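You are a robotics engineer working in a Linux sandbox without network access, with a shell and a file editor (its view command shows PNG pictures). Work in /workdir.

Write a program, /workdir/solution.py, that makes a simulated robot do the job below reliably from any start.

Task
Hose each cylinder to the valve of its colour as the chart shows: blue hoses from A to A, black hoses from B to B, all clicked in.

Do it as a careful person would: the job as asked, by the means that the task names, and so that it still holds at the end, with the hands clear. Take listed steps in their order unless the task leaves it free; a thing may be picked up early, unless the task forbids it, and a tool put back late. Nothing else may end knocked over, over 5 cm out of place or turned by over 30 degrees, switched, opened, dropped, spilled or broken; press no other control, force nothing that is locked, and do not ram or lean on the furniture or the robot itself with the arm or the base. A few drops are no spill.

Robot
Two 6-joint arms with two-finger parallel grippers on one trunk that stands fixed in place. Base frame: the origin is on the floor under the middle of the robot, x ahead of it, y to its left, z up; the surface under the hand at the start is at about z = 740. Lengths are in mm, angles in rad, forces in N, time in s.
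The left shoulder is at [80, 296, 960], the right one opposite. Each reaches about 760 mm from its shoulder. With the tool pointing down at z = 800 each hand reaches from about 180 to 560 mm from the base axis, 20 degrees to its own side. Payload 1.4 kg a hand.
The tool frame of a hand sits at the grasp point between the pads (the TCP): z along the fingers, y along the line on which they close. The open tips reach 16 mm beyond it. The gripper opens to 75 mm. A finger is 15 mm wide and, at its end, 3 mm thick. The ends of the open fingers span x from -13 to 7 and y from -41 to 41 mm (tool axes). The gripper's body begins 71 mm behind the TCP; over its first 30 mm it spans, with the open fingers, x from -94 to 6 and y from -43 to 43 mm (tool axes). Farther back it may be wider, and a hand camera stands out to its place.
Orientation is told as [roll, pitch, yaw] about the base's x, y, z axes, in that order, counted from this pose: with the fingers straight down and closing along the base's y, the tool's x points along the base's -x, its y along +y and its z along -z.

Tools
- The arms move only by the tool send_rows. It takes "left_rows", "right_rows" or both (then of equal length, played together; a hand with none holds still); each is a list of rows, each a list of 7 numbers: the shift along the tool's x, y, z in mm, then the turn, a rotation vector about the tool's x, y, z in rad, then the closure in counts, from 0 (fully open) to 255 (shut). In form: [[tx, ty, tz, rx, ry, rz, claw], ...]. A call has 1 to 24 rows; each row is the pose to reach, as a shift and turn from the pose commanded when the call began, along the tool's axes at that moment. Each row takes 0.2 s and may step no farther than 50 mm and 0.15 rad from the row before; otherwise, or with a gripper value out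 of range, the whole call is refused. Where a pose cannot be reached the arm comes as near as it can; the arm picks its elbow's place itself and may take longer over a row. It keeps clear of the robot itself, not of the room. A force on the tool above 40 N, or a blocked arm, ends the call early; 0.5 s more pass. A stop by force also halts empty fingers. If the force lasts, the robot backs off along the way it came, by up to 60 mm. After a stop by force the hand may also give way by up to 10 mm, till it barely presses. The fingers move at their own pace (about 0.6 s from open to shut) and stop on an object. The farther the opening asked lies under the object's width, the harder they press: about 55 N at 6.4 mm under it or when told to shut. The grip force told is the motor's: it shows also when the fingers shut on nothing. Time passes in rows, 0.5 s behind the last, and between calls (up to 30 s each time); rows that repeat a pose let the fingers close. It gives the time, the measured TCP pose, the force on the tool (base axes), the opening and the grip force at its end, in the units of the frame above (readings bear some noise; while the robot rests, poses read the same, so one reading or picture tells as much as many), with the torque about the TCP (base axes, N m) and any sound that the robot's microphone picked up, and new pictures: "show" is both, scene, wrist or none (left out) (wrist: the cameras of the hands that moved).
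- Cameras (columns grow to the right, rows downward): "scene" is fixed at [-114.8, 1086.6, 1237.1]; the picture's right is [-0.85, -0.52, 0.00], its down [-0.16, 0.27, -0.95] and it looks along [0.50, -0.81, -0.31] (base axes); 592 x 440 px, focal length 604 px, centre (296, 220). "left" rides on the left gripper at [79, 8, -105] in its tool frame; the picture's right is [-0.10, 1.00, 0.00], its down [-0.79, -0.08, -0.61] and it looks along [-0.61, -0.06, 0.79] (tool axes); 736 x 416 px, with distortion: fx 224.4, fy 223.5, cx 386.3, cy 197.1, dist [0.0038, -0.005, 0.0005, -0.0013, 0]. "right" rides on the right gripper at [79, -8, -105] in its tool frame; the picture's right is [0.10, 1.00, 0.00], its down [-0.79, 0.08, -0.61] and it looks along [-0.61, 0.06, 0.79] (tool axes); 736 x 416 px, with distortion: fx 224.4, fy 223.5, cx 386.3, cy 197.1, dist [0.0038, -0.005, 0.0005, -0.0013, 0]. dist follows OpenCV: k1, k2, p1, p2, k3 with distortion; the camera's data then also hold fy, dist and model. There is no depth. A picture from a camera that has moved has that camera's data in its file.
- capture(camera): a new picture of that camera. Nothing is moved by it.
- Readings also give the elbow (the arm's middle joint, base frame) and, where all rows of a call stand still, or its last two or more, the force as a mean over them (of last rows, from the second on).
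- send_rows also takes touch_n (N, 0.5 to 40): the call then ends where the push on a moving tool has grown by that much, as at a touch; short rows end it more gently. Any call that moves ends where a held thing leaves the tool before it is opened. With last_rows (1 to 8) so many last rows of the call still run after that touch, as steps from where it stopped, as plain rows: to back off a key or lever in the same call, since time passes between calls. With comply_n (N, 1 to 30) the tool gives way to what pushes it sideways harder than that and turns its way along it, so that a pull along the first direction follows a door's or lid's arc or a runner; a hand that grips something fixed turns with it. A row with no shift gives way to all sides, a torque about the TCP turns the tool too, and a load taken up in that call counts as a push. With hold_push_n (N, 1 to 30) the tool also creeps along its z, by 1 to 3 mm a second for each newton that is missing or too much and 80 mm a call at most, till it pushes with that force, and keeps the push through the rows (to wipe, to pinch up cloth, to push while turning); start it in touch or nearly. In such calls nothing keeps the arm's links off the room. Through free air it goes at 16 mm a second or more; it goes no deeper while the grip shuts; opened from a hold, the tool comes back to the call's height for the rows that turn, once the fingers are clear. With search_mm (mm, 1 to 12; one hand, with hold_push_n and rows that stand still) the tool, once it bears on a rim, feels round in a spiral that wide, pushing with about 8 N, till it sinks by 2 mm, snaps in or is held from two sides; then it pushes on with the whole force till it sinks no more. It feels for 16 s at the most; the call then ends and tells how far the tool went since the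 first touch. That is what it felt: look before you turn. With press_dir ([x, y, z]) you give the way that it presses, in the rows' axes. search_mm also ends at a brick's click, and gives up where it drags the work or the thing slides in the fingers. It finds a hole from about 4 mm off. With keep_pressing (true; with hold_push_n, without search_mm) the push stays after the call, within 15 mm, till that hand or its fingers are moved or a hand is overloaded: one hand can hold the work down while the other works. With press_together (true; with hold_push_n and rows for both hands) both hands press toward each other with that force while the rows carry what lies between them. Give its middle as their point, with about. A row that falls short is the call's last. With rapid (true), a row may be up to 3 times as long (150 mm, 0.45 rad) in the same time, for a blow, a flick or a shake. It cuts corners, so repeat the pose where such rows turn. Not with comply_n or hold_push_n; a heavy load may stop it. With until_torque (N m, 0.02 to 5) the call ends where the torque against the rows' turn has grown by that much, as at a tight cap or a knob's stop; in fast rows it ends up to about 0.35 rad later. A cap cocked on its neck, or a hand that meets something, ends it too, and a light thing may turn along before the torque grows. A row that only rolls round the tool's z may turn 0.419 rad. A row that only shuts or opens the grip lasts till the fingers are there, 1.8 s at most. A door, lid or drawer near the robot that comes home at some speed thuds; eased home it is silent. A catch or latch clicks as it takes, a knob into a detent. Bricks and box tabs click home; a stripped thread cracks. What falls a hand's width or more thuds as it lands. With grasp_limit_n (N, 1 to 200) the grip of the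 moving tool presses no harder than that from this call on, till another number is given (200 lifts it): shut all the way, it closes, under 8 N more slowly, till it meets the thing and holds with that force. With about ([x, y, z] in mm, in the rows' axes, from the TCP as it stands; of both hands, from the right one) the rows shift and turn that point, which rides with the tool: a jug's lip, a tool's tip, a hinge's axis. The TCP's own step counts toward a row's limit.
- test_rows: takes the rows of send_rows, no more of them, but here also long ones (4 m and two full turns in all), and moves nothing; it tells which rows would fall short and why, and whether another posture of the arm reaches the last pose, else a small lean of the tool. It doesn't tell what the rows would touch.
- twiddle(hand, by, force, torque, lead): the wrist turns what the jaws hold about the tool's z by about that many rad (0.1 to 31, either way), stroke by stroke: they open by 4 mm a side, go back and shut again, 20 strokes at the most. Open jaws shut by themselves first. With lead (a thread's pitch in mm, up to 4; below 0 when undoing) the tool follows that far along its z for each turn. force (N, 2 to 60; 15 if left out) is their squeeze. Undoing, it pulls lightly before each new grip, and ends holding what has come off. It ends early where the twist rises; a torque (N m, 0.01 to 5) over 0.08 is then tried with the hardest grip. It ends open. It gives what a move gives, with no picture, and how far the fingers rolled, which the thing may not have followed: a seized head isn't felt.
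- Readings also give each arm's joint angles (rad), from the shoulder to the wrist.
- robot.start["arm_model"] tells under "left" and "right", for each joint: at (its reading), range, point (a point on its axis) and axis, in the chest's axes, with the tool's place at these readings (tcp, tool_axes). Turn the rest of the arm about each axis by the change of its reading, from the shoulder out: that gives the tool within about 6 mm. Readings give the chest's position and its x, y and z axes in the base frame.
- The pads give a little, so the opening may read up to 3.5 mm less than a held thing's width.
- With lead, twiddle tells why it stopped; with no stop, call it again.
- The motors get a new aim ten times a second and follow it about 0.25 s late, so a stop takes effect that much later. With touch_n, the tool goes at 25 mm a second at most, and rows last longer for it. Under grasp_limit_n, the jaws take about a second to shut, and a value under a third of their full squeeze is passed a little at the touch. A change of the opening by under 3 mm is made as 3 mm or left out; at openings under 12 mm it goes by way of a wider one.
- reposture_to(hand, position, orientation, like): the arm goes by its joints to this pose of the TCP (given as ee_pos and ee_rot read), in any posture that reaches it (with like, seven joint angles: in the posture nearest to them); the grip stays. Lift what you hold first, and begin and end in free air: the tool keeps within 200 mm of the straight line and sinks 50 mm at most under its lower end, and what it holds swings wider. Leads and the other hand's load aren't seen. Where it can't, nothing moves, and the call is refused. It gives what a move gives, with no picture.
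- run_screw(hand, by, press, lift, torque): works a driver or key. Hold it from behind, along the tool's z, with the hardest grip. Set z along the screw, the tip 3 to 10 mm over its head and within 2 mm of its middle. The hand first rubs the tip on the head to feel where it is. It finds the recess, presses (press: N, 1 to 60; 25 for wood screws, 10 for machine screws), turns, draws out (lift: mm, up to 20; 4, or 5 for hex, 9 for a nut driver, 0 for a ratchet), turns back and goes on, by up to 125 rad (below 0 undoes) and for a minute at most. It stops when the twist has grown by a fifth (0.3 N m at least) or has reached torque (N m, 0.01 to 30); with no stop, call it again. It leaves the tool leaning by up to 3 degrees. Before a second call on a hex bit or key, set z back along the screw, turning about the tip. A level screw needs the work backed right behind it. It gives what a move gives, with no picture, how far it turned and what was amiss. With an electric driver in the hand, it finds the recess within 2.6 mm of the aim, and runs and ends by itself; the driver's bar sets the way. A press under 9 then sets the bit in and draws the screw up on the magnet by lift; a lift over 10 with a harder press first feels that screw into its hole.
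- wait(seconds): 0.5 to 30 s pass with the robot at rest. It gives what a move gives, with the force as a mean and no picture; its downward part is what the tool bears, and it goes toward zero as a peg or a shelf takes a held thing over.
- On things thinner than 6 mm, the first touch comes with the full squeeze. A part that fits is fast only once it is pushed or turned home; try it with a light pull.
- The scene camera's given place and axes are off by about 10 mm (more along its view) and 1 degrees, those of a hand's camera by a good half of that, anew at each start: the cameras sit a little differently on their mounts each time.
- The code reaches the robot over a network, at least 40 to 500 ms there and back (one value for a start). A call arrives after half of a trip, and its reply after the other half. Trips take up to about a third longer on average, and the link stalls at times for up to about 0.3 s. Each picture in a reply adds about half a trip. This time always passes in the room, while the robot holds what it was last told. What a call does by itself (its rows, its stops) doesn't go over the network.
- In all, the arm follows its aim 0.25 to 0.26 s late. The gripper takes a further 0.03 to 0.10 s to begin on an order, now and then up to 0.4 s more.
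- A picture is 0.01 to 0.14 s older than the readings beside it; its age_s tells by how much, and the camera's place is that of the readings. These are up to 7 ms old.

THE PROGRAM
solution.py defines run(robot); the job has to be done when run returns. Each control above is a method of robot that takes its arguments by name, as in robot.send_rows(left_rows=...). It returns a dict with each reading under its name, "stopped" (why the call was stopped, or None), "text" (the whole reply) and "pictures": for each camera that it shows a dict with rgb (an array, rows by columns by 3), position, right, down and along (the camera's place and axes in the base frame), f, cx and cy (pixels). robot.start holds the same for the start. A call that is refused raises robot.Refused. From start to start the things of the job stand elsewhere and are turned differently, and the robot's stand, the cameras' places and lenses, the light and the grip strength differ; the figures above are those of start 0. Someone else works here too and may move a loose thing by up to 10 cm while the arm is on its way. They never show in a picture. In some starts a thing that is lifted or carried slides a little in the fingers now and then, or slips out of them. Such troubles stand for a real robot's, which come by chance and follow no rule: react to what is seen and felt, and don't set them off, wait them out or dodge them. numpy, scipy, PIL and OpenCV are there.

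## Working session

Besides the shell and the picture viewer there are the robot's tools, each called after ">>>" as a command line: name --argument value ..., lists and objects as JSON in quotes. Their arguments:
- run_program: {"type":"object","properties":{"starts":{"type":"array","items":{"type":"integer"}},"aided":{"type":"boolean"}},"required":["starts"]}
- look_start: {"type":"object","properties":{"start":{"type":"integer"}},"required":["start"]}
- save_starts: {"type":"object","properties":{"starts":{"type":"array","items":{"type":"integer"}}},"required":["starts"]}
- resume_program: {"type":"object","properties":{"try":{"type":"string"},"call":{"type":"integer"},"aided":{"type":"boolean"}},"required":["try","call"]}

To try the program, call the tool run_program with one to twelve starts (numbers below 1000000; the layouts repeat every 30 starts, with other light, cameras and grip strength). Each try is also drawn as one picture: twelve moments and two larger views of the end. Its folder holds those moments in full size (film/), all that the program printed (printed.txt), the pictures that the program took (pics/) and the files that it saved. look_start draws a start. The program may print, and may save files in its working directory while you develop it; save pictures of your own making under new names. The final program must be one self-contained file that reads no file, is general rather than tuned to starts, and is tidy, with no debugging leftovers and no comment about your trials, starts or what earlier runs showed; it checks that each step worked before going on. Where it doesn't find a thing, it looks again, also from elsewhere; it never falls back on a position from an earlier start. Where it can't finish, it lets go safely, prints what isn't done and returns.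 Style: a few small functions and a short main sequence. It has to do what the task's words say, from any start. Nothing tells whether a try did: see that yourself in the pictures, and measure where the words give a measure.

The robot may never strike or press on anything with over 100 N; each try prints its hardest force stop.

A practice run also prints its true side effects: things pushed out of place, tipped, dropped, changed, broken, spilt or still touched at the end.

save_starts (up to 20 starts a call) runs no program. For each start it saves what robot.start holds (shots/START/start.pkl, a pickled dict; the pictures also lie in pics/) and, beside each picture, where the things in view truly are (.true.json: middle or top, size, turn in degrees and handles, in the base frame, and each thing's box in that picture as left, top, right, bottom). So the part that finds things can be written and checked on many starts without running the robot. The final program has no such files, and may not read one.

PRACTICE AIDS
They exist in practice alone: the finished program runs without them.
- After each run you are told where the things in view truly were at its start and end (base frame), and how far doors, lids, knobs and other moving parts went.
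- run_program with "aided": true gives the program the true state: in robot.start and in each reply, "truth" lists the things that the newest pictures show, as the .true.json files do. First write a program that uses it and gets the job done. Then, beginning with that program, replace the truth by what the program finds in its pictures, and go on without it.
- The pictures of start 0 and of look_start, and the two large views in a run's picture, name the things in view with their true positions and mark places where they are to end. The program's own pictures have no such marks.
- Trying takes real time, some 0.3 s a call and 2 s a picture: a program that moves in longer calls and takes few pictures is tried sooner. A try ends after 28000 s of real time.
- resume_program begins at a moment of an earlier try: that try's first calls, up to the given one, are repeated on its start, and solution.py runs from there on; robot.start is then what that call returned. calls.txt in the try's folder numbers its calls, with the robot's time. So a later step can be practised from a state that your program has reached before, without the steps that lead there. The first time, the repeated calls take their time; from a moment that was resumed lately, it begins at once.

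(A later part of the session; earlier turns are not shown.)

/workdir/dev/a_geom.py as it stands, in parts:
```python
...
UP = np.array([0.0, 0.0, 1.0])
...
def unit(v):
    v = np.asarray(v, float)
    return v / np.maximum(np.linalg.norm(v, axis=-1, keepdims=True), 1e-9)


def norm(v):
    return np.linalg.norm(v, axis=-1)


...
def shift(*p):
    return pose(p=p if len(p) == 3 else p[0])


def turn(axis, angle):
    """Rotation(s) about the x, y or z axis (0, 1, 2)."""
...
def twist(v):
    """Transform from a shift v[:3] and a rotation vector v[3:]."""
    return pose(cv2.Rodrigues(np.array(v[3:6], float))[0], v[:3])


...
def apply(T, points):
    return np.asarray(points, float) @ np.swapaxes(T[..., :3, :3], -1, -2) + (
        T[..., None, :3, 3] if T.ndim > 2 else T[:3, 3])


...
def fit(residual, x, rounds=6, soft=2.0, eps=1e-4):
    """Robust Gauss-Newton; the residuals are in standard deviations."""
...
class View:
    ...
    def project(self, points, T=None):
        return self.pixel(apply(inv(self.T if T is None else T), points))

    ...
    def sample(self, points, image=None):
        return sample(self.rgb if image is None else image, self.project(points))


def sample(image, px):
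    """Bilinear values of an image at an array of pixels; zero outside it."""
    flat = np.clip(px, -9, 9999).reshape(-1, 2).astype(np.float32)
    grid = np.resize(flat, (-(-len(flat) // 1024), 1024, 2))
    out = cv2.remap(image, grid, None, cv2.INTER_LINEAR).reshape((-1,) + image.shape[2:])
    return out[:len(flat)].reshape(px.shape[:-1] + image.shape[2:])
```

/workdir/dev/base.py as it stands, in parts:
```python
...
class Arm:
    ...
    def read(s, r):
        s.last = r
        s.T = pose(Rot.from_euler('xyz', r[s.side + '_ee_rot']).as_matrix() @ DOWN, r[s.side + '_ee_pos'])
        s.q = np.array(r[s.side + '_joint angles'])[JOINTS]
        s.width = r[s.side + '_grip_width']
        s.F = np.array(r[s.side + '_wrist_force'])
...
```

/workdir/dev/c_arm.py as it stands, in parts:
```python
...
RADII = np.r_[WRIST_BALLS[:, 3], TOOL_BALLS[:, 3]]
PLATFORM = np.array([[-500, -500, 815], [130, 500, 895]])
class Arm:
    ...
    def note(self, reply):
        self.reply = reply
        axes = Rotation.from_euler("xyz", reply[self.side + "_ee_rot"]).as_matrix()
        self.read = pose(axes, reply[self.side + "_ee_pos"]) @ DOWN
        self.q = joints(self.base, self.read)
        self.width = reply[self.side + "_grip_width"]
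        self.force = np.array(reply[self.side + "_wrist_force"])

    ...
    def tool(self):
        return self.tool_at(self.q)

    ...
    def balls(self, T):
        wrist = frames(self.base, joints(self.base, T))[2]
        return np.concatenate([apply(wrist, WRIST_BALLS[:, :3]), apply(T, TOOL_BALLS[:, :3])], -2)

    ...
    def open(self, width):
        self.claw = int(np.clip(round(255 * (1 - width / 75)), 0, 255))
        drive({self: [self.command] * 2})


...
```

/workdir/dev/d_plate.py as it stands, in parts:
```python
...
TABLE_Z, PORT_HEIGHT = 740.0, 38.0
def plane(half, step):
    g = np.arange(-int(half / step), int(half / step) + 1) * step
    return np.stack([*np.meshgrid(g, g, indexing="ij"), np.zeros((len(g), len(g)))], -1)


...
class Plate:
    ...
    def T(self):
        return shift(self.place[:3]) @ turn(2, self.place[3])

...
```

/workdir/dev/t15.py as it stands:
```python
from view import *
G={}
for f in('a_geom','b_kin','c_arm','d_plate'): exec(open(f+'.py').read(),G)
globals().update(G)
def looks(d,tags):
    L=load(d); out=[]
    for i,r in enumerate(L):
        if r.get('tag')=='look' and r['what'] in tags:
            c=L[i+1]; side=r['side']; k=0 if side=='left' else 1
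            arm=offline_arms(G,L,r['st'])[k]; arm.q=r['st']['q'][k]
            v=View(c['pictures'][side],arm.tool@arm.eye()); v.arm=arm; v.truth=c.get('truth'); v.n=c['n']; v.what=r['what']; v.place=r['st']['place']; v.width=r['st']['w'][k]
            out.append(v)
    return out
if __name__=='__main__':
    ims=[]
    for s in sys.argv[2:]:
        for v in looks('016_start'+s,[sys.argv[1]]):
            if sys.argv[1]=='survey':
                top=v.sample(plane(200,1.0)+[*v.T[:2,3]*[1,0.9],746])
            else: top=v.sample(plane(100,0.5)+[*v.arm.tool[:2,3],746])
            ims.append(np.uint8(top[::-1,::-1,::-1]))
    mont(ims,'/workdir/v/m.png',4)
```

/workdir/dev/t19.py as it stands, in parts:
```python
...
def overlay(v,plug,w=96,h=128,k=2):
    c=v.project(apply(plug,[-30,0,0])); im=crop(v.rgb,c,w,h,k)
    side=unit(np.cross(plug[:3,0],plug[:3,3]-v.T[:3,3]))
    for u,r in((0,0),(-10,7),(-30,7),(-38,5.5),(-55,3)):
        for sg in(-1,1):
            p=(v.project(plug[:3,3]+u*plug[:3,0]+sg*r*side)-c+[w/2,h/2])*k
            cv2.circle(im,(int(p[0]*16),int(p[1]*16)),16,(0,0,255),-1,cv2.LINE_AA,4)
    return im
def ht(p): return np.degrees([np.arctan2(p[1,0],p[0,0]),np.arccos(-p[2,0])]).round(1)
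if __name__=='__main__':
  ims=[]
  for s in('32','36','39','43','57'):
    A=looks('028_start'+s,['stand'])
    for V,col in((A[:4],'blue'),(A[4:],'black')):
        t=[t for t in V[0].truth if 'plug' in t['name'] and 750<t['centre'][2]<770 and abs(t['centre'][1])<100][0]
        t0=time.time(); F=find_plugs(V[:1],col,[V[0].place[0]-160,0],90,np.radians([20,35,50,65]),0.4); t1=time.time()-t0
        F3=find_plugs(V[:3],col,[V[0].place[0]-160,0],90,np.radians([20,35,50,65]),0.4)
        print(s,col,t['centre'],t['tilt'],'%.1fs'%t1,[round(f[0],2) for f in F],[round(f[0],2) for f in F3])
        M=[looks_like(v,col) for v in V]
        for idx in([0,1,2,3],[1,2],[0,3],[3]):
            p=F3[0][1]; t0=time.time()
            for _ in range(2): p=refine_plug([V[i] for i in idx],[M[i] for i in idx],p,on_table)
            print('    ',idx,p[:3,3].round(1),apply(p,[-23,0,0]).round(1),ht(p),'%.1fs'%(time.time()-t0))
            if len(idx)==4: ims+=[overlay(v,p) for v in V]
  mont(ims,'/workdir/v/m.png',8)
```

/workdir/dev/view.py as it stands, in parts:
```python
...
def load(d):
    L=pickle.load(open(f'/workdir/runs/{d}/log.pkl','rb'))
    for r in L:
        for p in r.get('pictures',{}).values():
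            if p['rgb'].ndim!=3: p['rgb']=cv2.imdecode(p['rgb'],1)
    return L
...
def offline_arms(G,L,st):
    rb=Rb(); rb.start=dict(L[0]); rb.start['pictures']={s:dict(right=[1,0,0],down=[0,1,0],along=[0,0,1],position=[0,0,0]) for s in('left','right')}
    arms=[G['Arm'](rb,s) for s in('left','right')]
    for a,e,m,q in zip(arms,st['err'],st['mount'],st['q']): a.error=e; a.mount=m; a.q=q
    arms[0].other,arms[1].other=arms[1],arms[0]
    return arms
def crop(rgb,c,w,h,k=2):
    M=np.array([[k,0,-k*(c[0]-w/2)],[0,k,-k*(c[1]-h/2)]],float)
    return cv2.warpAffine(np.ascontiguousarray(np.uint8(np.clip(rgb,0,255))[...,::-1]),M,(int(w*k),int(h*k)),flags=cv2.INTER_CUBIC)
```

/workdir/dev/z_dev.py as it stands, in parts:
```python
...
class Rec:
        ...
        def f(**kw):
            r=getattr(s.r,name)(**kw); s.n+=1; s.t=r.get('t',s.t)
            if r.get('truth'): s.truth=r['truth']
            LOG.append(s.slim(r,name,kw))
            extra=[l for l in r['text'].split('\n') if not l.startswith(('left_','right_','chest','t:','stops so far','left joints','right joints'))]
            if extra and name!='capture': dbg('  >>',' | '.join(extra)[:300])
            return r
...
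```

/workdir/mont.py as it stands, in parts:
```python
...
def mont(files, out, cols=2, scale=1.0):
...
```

View /workdir/v/m.png

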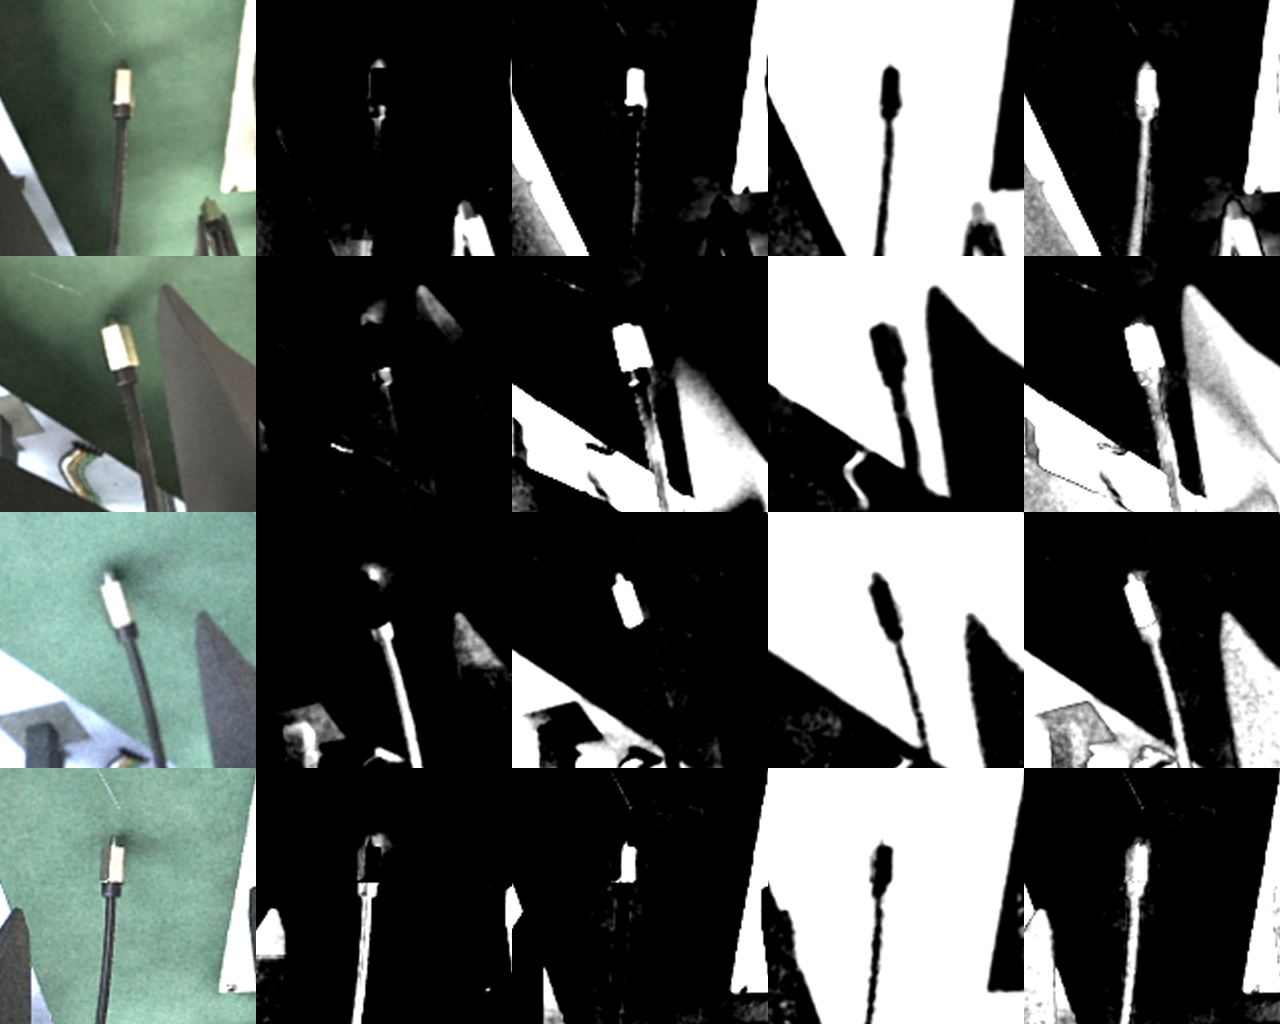

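```bash
cd /workdir/dev; cat > e_plugs.py <<'E'


# ---------------------------------------------------------------- seeing plugs

# A plug is a frame at the tip of its nipple whose x points out of the plug; its parts end at these x.
SHOULDER, HEXAGON, COLLAR = -10.0, -30.0, -38.0
TUBE, METAL, MAT = range(3)


def ramp(x, low, high):
    return np.clip((x - low) / (high - low), 0, 1).astype(np.float32)


def blur(image, sigma):
    return cv2.GaussianBlur(image, (0, 0), sigma)


def materials(view, colour):
    """Per pixel, how much it looks like hose of this colour, like metal and like the green mat."""
    log = np.log(blur(view.rgb, 0.6) + 4)
    tint = log - log[..., 1:2]
    green = (tint[..., 0] < -0.12) & (tint[..., 0] > -0.7) & (tint[..., 2] < -0.02) & (log[..., 1] > 3.4)
    if green.sum() < 2000:
        return np.zeros_like(log)
    usual = np.median(tint[green], 0)
    tint, bright = tint - usual, log[..., 1] - np.percentile(log[..., 1][green], 60)
    mat = 1 - ramp(norm(tint), 0.2 * norm(usual), 0.75 * norm(usual))
    blue, light = ramp(tint[..., 2] - tint[..., 0], 0.3, 0.9), ramp(bright + tint[..., 0], -0.25, 0.15)
    black = (1 - mat) * (1 - blue) * (1 - light)
    return np.dstack([blue if colour == "blue" else black, (1 - mat) * (1 - blue) * light, mat])


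def plug_at(x, y, heading, tilt):
    """Plug(s) that touch the table, with the tip at x, y, pointing toward heading and tilted from upright."""
    z = TABLE_Z + np.maximum(2.4 * np.sin(tilt), 6.8 * np.sin(tilt) - 10 * np.cos(tilt))
    return shift(np.stack(np.broadcast_arrays(x, y, z), -1)) @ turn(2, heading) @ turn(1, np.pi / 2 - np.asarray(tilt))


def beside(view, maps, plugs, along, across):
    """The materials seen so far along the plugs and so far across them."""
    tip, axis = plugs[..., None, :3, 3], plugs[..., None, :3, 0]
    side = unit(np.cross(axis, tip - view.T[:3, 3]))
    return sample(maps, view.project(tip + np.reshape(along, (-1, 1)) * axis + np.reshape(across, (-1, 1)) * side))


def likeness(view, maps, plugs):
    """From 0 to 1: metal on the hexagon, hose behind it and the bare mat beside them."""
    def mean(along, across):
        return beside(view, maps, plugs, *np.meshgrid(along, across)).mean(-2).T
    hexagon, collar = mean([-13, -20, -27], [-4, 0, 4]), mean([-34], [-3, 0, 3])
    hose, by_hose = mean([-42, -49, -56], [0]), mean([-44, -54], [-8, 8])
    by_hexagon, ahead = mean([-15, -25], [-11, 11]), mean([-3], [-7, 7])
    tube = (collar[TUBE] + hose[TUBE]) / 2 - 0.8 * by_hose[TUBE]
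    metal = (hexagon[METAL] + 1 - hexagon[MAT]) / 2 - 0.5 * (by_hexagon[METAL] + collar[METAL] + hexagon[TUBE])
    bare = (by_hose[MAT] + by_hexagon[MAT] + ahead[MAT]) / 3
    return np.cbrt(np.maximum(tube, 0) * np.maximum(metal, 0) * bare)


def outline(eye, rays, plug, shape=np.zeros(5)):
    """For each ray: whether it meets the plug, whether that is on the metal, and how far along and across it passes.

    The shape holds the hose's bend, and by how much hose, hexagon and the metal's rear end seem to be wider."""
    axis, back = plug[:3, 0], eye - plug[:3, 3]
    side, cos = unit(np.cross(axis, rays)), rays @ axis
    u = (back @ axis - cos * (rays @ back)) / (1 - cos ** 2)
    v = side @ back - side @ plug[:3, 1:3] @ shape[:2] * (np.minimum(u - COLLAR, 0) / 40) ** 2
    soft = 3.2 * norm(back) / 224

    def slant(radius):
        return np.sqrt(np.maximum(radius ** 2 - v ** 2, 0)) * cos / np.sqrt(1 - cos ** 2)

    def cover(radius, rear, front, grow):
        h = abs(slant(radius))
        return np.prod(np.clip((np.array([radius - abs(v), u - rear + h, front + h - u]) + grow) / soft + 0.5, 0, 1), 0)
    parts = [cover(3, -999, SHOULDER, shape[2]), cover(5.5, COLLAR, SHOULDER, shape[2]),
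             cover(7, HEXAGON, SHOULDER, shape[3]), cover(2.5, HEXAGON, -1.5, shape[3])]
    return np.max(parts, 0), np.clip((u - slant(6) - HEXAGON + shape[4]) / soft + 0.5, 0, 1), u, v


def refine_plug(views, maps, plug, prior, hose=30):
    """Fits a plug to its pictures; prior(plug) adds what else is known of it, in standard deviations."""
    pixels = []
    for view, image in zip(views, maps):
        ends = view.project(apply(plug, [[5, 0, 0], [COLLAR - hose, 0, 0]]))
        low, high = np.clip([ends.min(0) - 25, ends.max(0) + 25], 0, view.size - 1).astype(int)
        px = np.mgrid[low[0]:high[0] + 1, low[1]:high[1] + 1].reshape(2, -1).T
        rays, seen = view.rays(px), image[px[:, 1], px[:, 0]]
        u, v = outline(view.T[:3, 3], rays, plug)[2:]
        wide = np.where(u > COLLAR - 3, 11, 7.5)
        clear = np.minimum(*(beside(view, image, plug, u, s * wide)[:, MAT] for s in (-1, 1))) > 0.7
        near = (u < 4) & (u > COLLAR - hose) & (abs(v) < wide)
        edge, joint = near & clear, (abs(u - HEXAGON) < 6) & (abs(v) < 4)
        pixels.append((view.T[:3, 3], rays[near], seen[near], edge[near], joint[near]))

    def moved(x):
        return plug @ shift(HEXAGON, 0, 0) @ twist([*x[:3], 0, x[3] / 30, x[4] / 30]) @ shift(-HEXAGON, 0, 0)

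    def residual(x):
        out = [prior(moved(x)), x / [8, 8, 8, 8, 8, 3, 3, 0.5, 0.5, 0.1]]
        for eye, rays, seen, edge, joint in pixels:
            whole, metal = outline(eye, rays, moved(x), x[5:])[:2]
            weight = norm(eye - plug[:3, 3]) / 224
            out += [(whole - 1 + seen[:, MAT])[edge] * weight, (metal - 1 + seen[:, TUBE])[joint] * weight]
        return np.concatenate(out).astype(float)
    return moved(fit(residual, np.zeros(10), 8, eps=0.1))


def find_plugs(views, maps, centre, half, tilts=(np.pi / 2,), least=0.5):
    """Plugs on the table within half of centre, lying or at one of the tilts; the likeliest first, with scores."""
    soft = [blur(image, 0.8) for image in maps]
    spots, found = plane(half, 2.0).reshape(-1, 3) + [*centre[:2], 0], []
    for tilt in tilts:
        out, _, height = apply(plug_at(0, 0, 0, tilt), [-34, 0, 0])
        at = spots + height * UP
        at = at[sample(soft[0], views[0].project(at))[:, TUBE] > 0.5]
        for heading in np.arange(0, 6.28, 0.2 / np.sin(tilt)) if len(at) else ():
            plugs = plug_at(at[:, 0] - out * np.cos(heading), at[:, 1] - out * np.sin(heading), heading, tilt)
            scores = np.mean([likeness(view, image, plugs) for view, image in zip(views, soft)], 0)
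            found += zip(scores[scores > least].tolist(), plugs[scores > least])
    kept = []
    for score, plug in sorted(found, key=lambda f: -f[0]):
        if all(norm(apply(plug, [-25, 0, 0]) - apply(other, [-25, 0, 0])) > 12 for _, other in kept):
            kept.append((score, plug))
    return kept


def on_table(plug):
    return [(plug[2, 3] - plug_at(0, 0, 0, np.arccos(-plug[2, 0]))[2, 3]) / 0.6]


def flat_on_table(plug):
    return [(plug[2, 3] - TABLE_Z - 6.8) / 0.1, plug[2, 0] / 0.005]
E
python3 - <<'E'
s=open('t19.py').read()
s=s[:s.index("if __name__")]+'''if __name__=='__main__':
  ims=[]
  for s in('32','36','39','43','57'):
    A=looks('028_start'+s,['stand'])
    for V,col in((A[:4],'blue'),(A[4:],'black')):
        t=[t for t in V[0].truth if 'plug' in t['name'] and 750<t['centre'][2]<770 and abs(t['centre'][1])<100][0]
        M=[materials(v,col) for v in V]
        F3=find_plugs(V[:3],M,[V[0].place[0]-160,0],90,np.radians([20,35,50,65]),0.4)
        o=[]
        for idx in([0,1,2,3],[1,2],[0,3],[3]):
            p=F3[0][1]; t0=time.time()
            for _ in range(2): p=refine_plug([V[i] for i in idx],[M[i] for i in idx],p,on_table)
            if len(idx)==4: ims+=[overlay(v,p) for v in V]; p0=p; o+=[p[:3,3].round(1),ht(p)]
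            else: o+=['|',(p-p0)[:3,3].round(1),ht(p)[1]]
        print(s,col[:3],t['tilt'],[round(f[0],2) for f in F3[:3]],*o)
  mont(ims,'/workdir/v/m.png',8)
'''
open('t19.py','w').write(s)
E
python3 t19.py
```

```text
32 blu 37 [0.93, 0.55, 0.52] [232.1  21.2 741.9] [-75.5  33.8] | [-0.1 -0.1  0.3] 34.2 | [-0.2  2.  -0.9] 28.2 | [-0.1  1.6 -0.7] 29.9
32 bla 23 [0.87, 0.57, 0.41] [232.3 -60.3 742.5] [73.7 18.9] | [1.  1.8 0. ] 24.2 | [-0.4 -2.2 -1.6] 19.6 | [-0.9 -5.8 -2. ] 13.2
36 blu 37 [0.93, 0.55, 0.49] [295.1  12.9 744.1] [-76.1  35.3] | [-0.1 -0.3  0.4] 36.0 | [-0.3  3.2 -2.8] 31.1 | [-0.8  3.4 -2.8] 35.4
36 bla 38 [0.89, 0.55, 0.52] [296.4 -10.  742.2] [80.8 34.4] | [-0.6  0.   0.4] 34.7 | [ 0.3 -0.3 -0.8] 33.4 | [-0.  -1.3 -0.9] 32.7
39 blu 57 [0.95, 0.6, 0.5] [327.1 -21.6 741.9] [-144.2   63.8] | [0.3 0.3 0.1] 65.1 | [ 1.7 -3.8  7.8] 45.9 | [0.  0.4 0.1] 56.2
39 bla 38 [0.88, 0.57, 0.52] [333.1 -12.4 744.3] [77.3 37.5] | [-0.1 -0.4  0.2] 37.2 | [-0.1 -1.6 -2.5] 41.5 | [-0.3 -2.1 -2.2] 57.5
43 blu 58 [0.85, 0.49, 0.46] [363.3 -27.3 741.6] [-142.6   55.8] | [-0.1 -0.2 -0. ] 56.4 | [-0.5 -1.7  2.9] 77.0 | [-0.4 -1.2  3.2] 79.0
43 bla 36 [0.87, 0.56, 0.48] [318.4 -14.4 742.1] [76.8 33.7] | [0.  0.6 0.3] 35.2 | [-0.1 -1.2 -0.8] 31.1 | [-0.6 -1.3 -0.9] 33.1
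57 blu 37 [0.94, 0.61] [276.7   8.2 741.7] [-79.4  35.1] | [ 0.  0. -0.] 35.1 | [-0.1  0.4 -0.2] 34.2 | [-0.2  0.3 -0.1] 41.6
57 bla 39 [0.92, 0.53, 0.49] [275.8  -7.8 743.1] [80.3 36.9] | [ 0.1 -0.1 -0. ] 36.8 | [-0.2 -1.3 -1.5] 36.9 | [-0.7 -1.8 -1.7] 36.8
```

```bash
cd /workdir/dev; cat e7.py | head -60; cat t8.py; python3 - <<'E'
from t15 import *
L=load('028_start32')
st=[r for r in L if r.get('tag')=='cal'][0]['st']; A=offline_arms(G,L,st)
for r in L:
    if r.get('call')=='send_rows' and (52<r['n']<61 or 91<r['n']<98):
        a=A[0 if r['n']<70 else 1]; a.note(r); a.other.note(r); B=a.balls(a.tool)
        d=norm(B-np.clip(B,*PLATFORM))-RADII
        print(r['n'],a.tool[:3,3].round(1),a.read[:3,3].round(1),a.q.round(2),a.force,'plat',d.argmin(),d.min().round(),'low',(B[:,2]-RADII).argmin(),(B[:,2]-RADII).min().round(),len(r['kw'][a.side+'_rows']))
print(st['place'],np.degrees(st['err'][0][:6]),np.degrees(st['err'][1][:6]))
E
```

```text
def state(plate):
    return dict(place=plate.place.copy(),err=[a.error.copy() for a in plate.arms],mount=[a.mount for a in plate.arms],q=[a.q for a in plate.arms],w=[a.width for a in plate.arms])
def things(robot,name): return [t for t in robot.truth if t['name']==name]
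def tell(robot,col):
    for t in robot.truth:
        if t['name'].startswith(col) and t['centre'][2]>750: dbg('   T',t['name'],t['centre'],t.get('yaw'),t.get('tilt'),t.get('corners'),t.get('top_z'))
def look(plate,arm,col,tag=''):
    for a in plate.arms: a.note(arm.reply if arm.reply['t']>=a.reply['t'] else a.reply)
    keep('look',st=state(plate),side=arm.side,what=tag); v=arm.view(); dbg('look',tag,arm.side,arm.tool[:3,3]); tell(arm.robot,col); return v
def nearest(robot,col,p):
    return min((np.array(t['centre']) for t in things(robot,col+' hose plug')),key=lambda c:norm(c-p))
def head(arm,p): return np.arctan2(p[1]-arm.base[1],p[0]-arm.base[0])
def take(plate,Q,col,guess,lean=0.7):
    robot=Q.robot; Q.open(36)
    h=head(Q,guess); d=np.array([np.cos(h),np.sin(h),0])
    Q.swing(aim(guess-40*d+[0,0,130],h,0.2))
    Q.move(aim(guess-45*d+[0,0,45],h,0.25)); look(plate,Q,col,'far')
    c=nearest(robot,col,guess)
    for dh in(0.5,-0.5):
        dd=np.array([np.cos(h+dh),np.sin(h+dh),0])
        Q.move(aim(c-40*dd+[0,0,30],h+dh,0.4)); look(plate,Q,col,'side')
    c=nearest(robot,col,c)
    G=aim(c+[0,0,9],h,lean)
    Q.move(shift(-35*d)@G); Q.settle(shift(-35*d)@G); look(plate,Q,col,'near')
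    Q.move(G,step=15); Q.settle(G); look(plate,Q,col,'at')
    Q.open(0); dbg('width',Q.width,Q.tool[:3,3]); look(plate,Q,col,'held')
    return h
def run(robot):
    L,R=arms=[Arm(robot,s) for s in('left','right')]
    plate=learn_plate(arms)
    keep('cal',st=state(plate))
    for P,Q,col in((L,R,'blue'),):
        s=P.sign
        P.open(30); P.view()
        h=sorted(things(robot,col+' air hose'),key=lambda t:t['centre'][0])[0]
        C=np.array(h['corners']); C=C[np.argsort(-s*C[:,1])]; a=C[:2].mean(0); d=unit((C[2:].mean(0)-a)*[1,1,0]); a=a-d*1
        yaw=np.arctan2(d[1],d[0])+s*np.pi/2; a[2]=740+16
        P.swing(aim(a+[0,0,80],yaw)); P.move(aim(a+[0,0,15],yaw)); P.settle(aim(a+[0,0,15],yaw)); P.view()
        P.move(aim(a-[0,0,15],yaw),touch_n=5); dbg('touch',P.tool[:3,3],P.force)
        P.move(shift(0,0,1)@P.tool); P.open(0); dbg('width',P.width,P.tool[:3,3]); P.view()
        P.move(aim(a+[0,0,230],yaw),step=25)
        c=np.array([plate.place[0]-170,0,0])
        P.move(aim(c+[0,s*45,975],-s*1.4),step=25); look(plate,P,col,'hang')
        P.move(aim(c+[0,s*45,935],-s*1.4),step=6); look(plate,P,col,'stand'); look(plate,P,col,'stand')
        g=nearest(robot,col,c+[0,0,760])
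        P.move(shift(0,0,759-g[2]-1 if g[2]>760 else 0)@P.tool,step=6); look(plate,P,col,'stand')
        hq=take(plate,Q,col,nearest(robot,col,c+[0,0,760]))
        robot.capture(camera='scene')
        P.open(30); P.move(shift(0,s*30,60)@P.tool); look(plate,P,col,'released'); park(P)
        for lean,z in((0.7,900),(0.35,950),(0.0,970)):
            Q.move(aim(c+[-30,-s*60,z],hq,lean),step=20); robot.wait(seconds=2); look(plate,Q,col,'present');robot.capture(camera='scene'); tell(robot,col)
        g=min((np.array(t['centre']) for t in things(robot,col+' hose plug') if t['centre'][2]>750),key=lambda c:c[2])
        Q.move(shift(0,0,759-g[2]-1)@Q.tool,step=6); look(plate,Q,col,'stand2')
        g[2]=759
        hp=take(plate,P,col,nearest(robot,col,g))
        robot.capture(camera='scene')
        P.move(shift(0,0,100)@P.tool,step=20)
        pv,pc=apply(plate.T,PORTS[[8,6]])
        L.move(aim(pv+[0,20,110],head(L,pv),0.7),step=25) if False else None
        A=aim(pv+[0,20,110],head(L,pv),0.7); B=aim(pc+[0,-30,110],head(R,pc),0.7)
from view import *
import re
exec(open('a_geom.py').read()); exec(open('b_kin.py').read())
from scipy.optimize import least_squares
D=[];free=[]
for d in('011_start10','011_start11'):
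    for r in load(d):
        if r.get('tag')!='t': continue
        t=r['text']; m=re.search(r'right hand would fall short: row 2 \(row 2: the arm would meet the other arm; short by ([\d.]+) mm and ([\d.]+) rad',t)
        if m and 'left hand' not in t and float(m[2])<0.003: D.append((r['A'],shift(0,-float(m[1]),0)@r['B'],*r['bases']))
        elif 'short' not in t: free.append((r['A'],r['B'],*r['bases']))
print(len(D),len(free))
def fr(D):
    FL=[frames(d[2],joints(d[2],d[0])) for d in D]; FR=[frames(d[3],joints(d[3],d[1])) for d in D]
    return np.array(FL),np.array(FR)
FL,FR=fr(D); GL,GR=fr(free)
pickle.dump((FL,FR,GL,GR),open('coll.pkl','wb'))
def segd(a0,a1,b0,b1):
    t=np.linspace(0,1,15)[:,None,None]; P=a0+(a1-a0)*t; d=b1-b0
    u=np.clip(((P-b0)*d).sum(-1)/((d*d).sum(-1)+1e-9),0,1); return norm(P-b0-u[...,None]*d).min(0)
def caps(F,x):
    e,w,h,T=[F[:,k] for k in(1,2,3,4)]
    pt=lambda M,p: M[:,:3,:3]@np.array(p,float)+M[:,:3,3]
    return [(pt(e,[0,0,x[0]]),pt(w,[x[1],0,x[2]]),x[3]),(pt(w,[x[4],0,x[5]]),pt(w,[x[6],0,x[7]]),x[8]),(pt(T,[x[9],0,x[10]]),pt(T,[x[11],0,x[12]]),x[13]),(pt(T,[x[14],0,x[15]]),pt(T,[x[16],0,x[17]]),x[18])]
def dist(FL,FR,x,all=False):
    d=np.array([segd(a0,a1,b0,b1)-ra-rb for a0,a1,ra in caps(FL,x) for b0,b1,rb in caps(FR,x)])
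    return d if all else d.min(0)
best=None
rng=np.random.default_rng(0)
for k in range(12):
    x0=np.array([0,0,0,45, 0,0,40,-74,45, -44,-166,-44,-90,45, -44,-100,-20,-40,30.])+rng.normal(0,10,19)*(k>0)
    s=least_squares(lambda x:np.r_[dist(FL,FR,x),np.minimum(dist(GL,GR,x),0),(x-x0)*0.02],x0,loss='soft_l1',f_scale=2)
    r=dist(FL,FR,s.x); print(round(s.cost),np.percentile(r,[1,10,50,90,99]).round(1),s.x.round(0),np.bincount(dist(FL,FR,s.x,True).argmin(0),minlength=16))
53 [227.4 213.2 784.3] [234.4 210.9 786.7] [ 0.19  0.13  1.13 -1.35 -0.52  1.67] [0.4 1.  0.4] plat 8 16.0 low 15 770.0 2
54 [226.4 213.2 784.1] [233.4 210.9 786.5] [ 0.2   0.13  1.13 -1.35 -0.52  1.67] [-0.3  0.1  1.8] plat 8 15.0 low 15 770.0 2
55 [226.7 212.8 783. ] [233.7 210.4 785.4] [ 0.19  0.14  1.14 -1.37 -0.52  1.68] [0.6 1.3 2.7] plat 8 15.0 low 15 769.0 2
56 [226.7 212.8 782.8] [233.7 210.5 785.2] [ 0.19  0.14  1.14 -1.37 -0.53  1.68] [-0.3  0.8  0. ] plat 8 15.0 low 15 769.0 2
57 [226.7 212.8 782.8] [233.7 210.5 785.2] [ 0.19  0.14  1.14 -1.37 -0.53  1.68] [ 0.  -0.7  0.3] plat 8 15.0 low 15 769.0 2
58 [226.6 212.7 781.5] [233.6 210.3 783.9] [ 0.19  0.15  1.14 -1.38 -0.52  1.68] [ 0.8  1.6 -1.8] plat 8 15.0 low 15 768.0 5
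59 [229.4 209.9 758.1] [236.3 207.4 760.1] [ 0.18  0.38  1.15 -1.65 -0.53  1.72] [-0.3  0.8 -0.5] plat 8 22.0 low 15 744.0 2
60 [229.2 210.3 757.9] [236.1 207.8 759.8] [ 0.18  0.39  1.15 -1.66 -0.54  1.7 ] [0.2 3.  5.4] plat 8 22.0 low 15 744.0 2
92 [ 231.1 -207.8  777.7] [ 233.4 -208.4  780.7] [-0.19  0.2   1.09 -1.35  0.53 -1.63] [-0.2  1.1  0.6] plat 9 26.0 low 15 764.0 2
93 [ 232.5 -204.   779.5] [ 234.8 -204.6  782.5] [-0.16  0.19  1.11 -1.36  0.54 -1.7 ] [-0.4 -1.   1.2] plat 9 25.0 low 15 766.0 2
94 [ 229.  -205.4  755.3] [ 231.4 -206.   758. ] [-0.18  0.39  1.1  -1.54  0.54 -1.65] [-0.7  0.1  2. ] plat 9 30.0 low 15 741.0 5
95 [ 230.2 -205.3  754.9] [ 232.6 -205.9  757.6] [-0.18  0.4   1.11 -1.57  0.54 -1.68] [-3.9 -5.9 10.4] plat 9 29.0 low 15 741.0 2
96 [ 230.1 -204.7  755.4] [ 232.5 -205.3  758. ] [-0.17  0.4   1.12 -1.58  0.54 -1.7 ] [ 1.   0.2 -0.7] plat 9 28.0 low 15 741.0 2
97 [ 230.7 -204.8  755.6] [ 233.1 -205.4  758.2] [-0.18  0.4   1.12 -1.58  0.54 -1.7 ] [ 0.6  0.3 -0.1] plat 9 28.0 low 15 742.0 2
[396.819 -19.525 777.968   0.015] [ 0.875 -0.162  0.607  1.464  0.617  1.101] [ 1.096 -0.04   0.41  -0.588 -1.267 -1.   ]
```

```bash
cd /workdir/dev; cat > t20.py <<'E'
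from t19 import *
ims=[]
for s in('32','36','39','43','57'):
    A=looks('028_start'+s,['stand'])
    for V in(A[:4],A[4:]):
        v=V[0]; E=v.arm.eye(); w=v.width/2
        med=np.median([x.rgb for x in V],0); M=np.max([materials(x,'blue')[...,2] for x in V],0)
        P=[]
        for sg in(-1,1):
            pts=np.array([[6,sg*w,16],[-6,sg*w,16],[6,sg*(w+3),16]]); px=v.project(pts,E); c=px.mean(0)
            im=crop(v.rgb*1.5,c,32,32,5); M_=crop(np.dstack([M]*3)*255,c,32,32,5)
            for p in px:
                q=(p-c+16)*5; cv2.circle(im,(int(q[0]),int(q[1])),2,(0,0,255),-1)
            ims.append(im)
        print(s,v.arm.side,v.arm.error[6:9].round(1),np.degrees(v.arm.error[9:]).round(2),np.degrees(v.arm.error[:6]).round(1))
mont(ims,'/workdir/v/m.png',8)
E
python3 t20.py
```

```text
32 right [11.9  0.3 -3.7] [-0.55 -0.11  0.03] [ 1.1 -0.   0.4 -0.6 -1.3 -1. ]
32 left [-10.9  -0.4  13.5] [-0.12 -0.35 -0.04] [ 0.9 -0.2  0.6  1.5  0.6  1.1]
36 right [ 5.5  1.2 -5. ] [-0.13  0.07 -0.07] [-1.8 -0.3  0.8 -0.7  0.6  1.4]
36 left [ 6.3  3.1 -4.4] [-0.18  0.3  -0.07] [-1.5 -0.2  0.1 -3.7  0.6  0.7]
39 right [ 5.2  3.2 -2.7] [0.41 0.27 0.02] [ 0.6 -0.3  0.5 -0.8 -0.2 -1.6]
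39 left [ 2.5 -1.5 -2.5] [-0.18 -0.47 -0.02] [-0.4 -0.5  1.   0.2  3.5  1. ]
43 right [ 1.5  4.7 -8.3] [-0.02  0.18 -0.13] [-0.9  0.2  0.4  3.4 -0.7  2.2]
43 left [ 1.8 -3.5 -7.4] [-0.06 -0.23  0.16] [-1.2 -0.1  0.3  0.3 -0.5 -6. ]
57 right [4.8 1.7 4.6] [0.4  0.61 0.06] [ 1.6  0.   0.   0.7 -3.6 -2.7]
57 left [-8.  -1.5 -0.2] [-0.19 -0.09 -0.05] [ 0.2 -0.   0.5  1.6  1.6  2.1]
```

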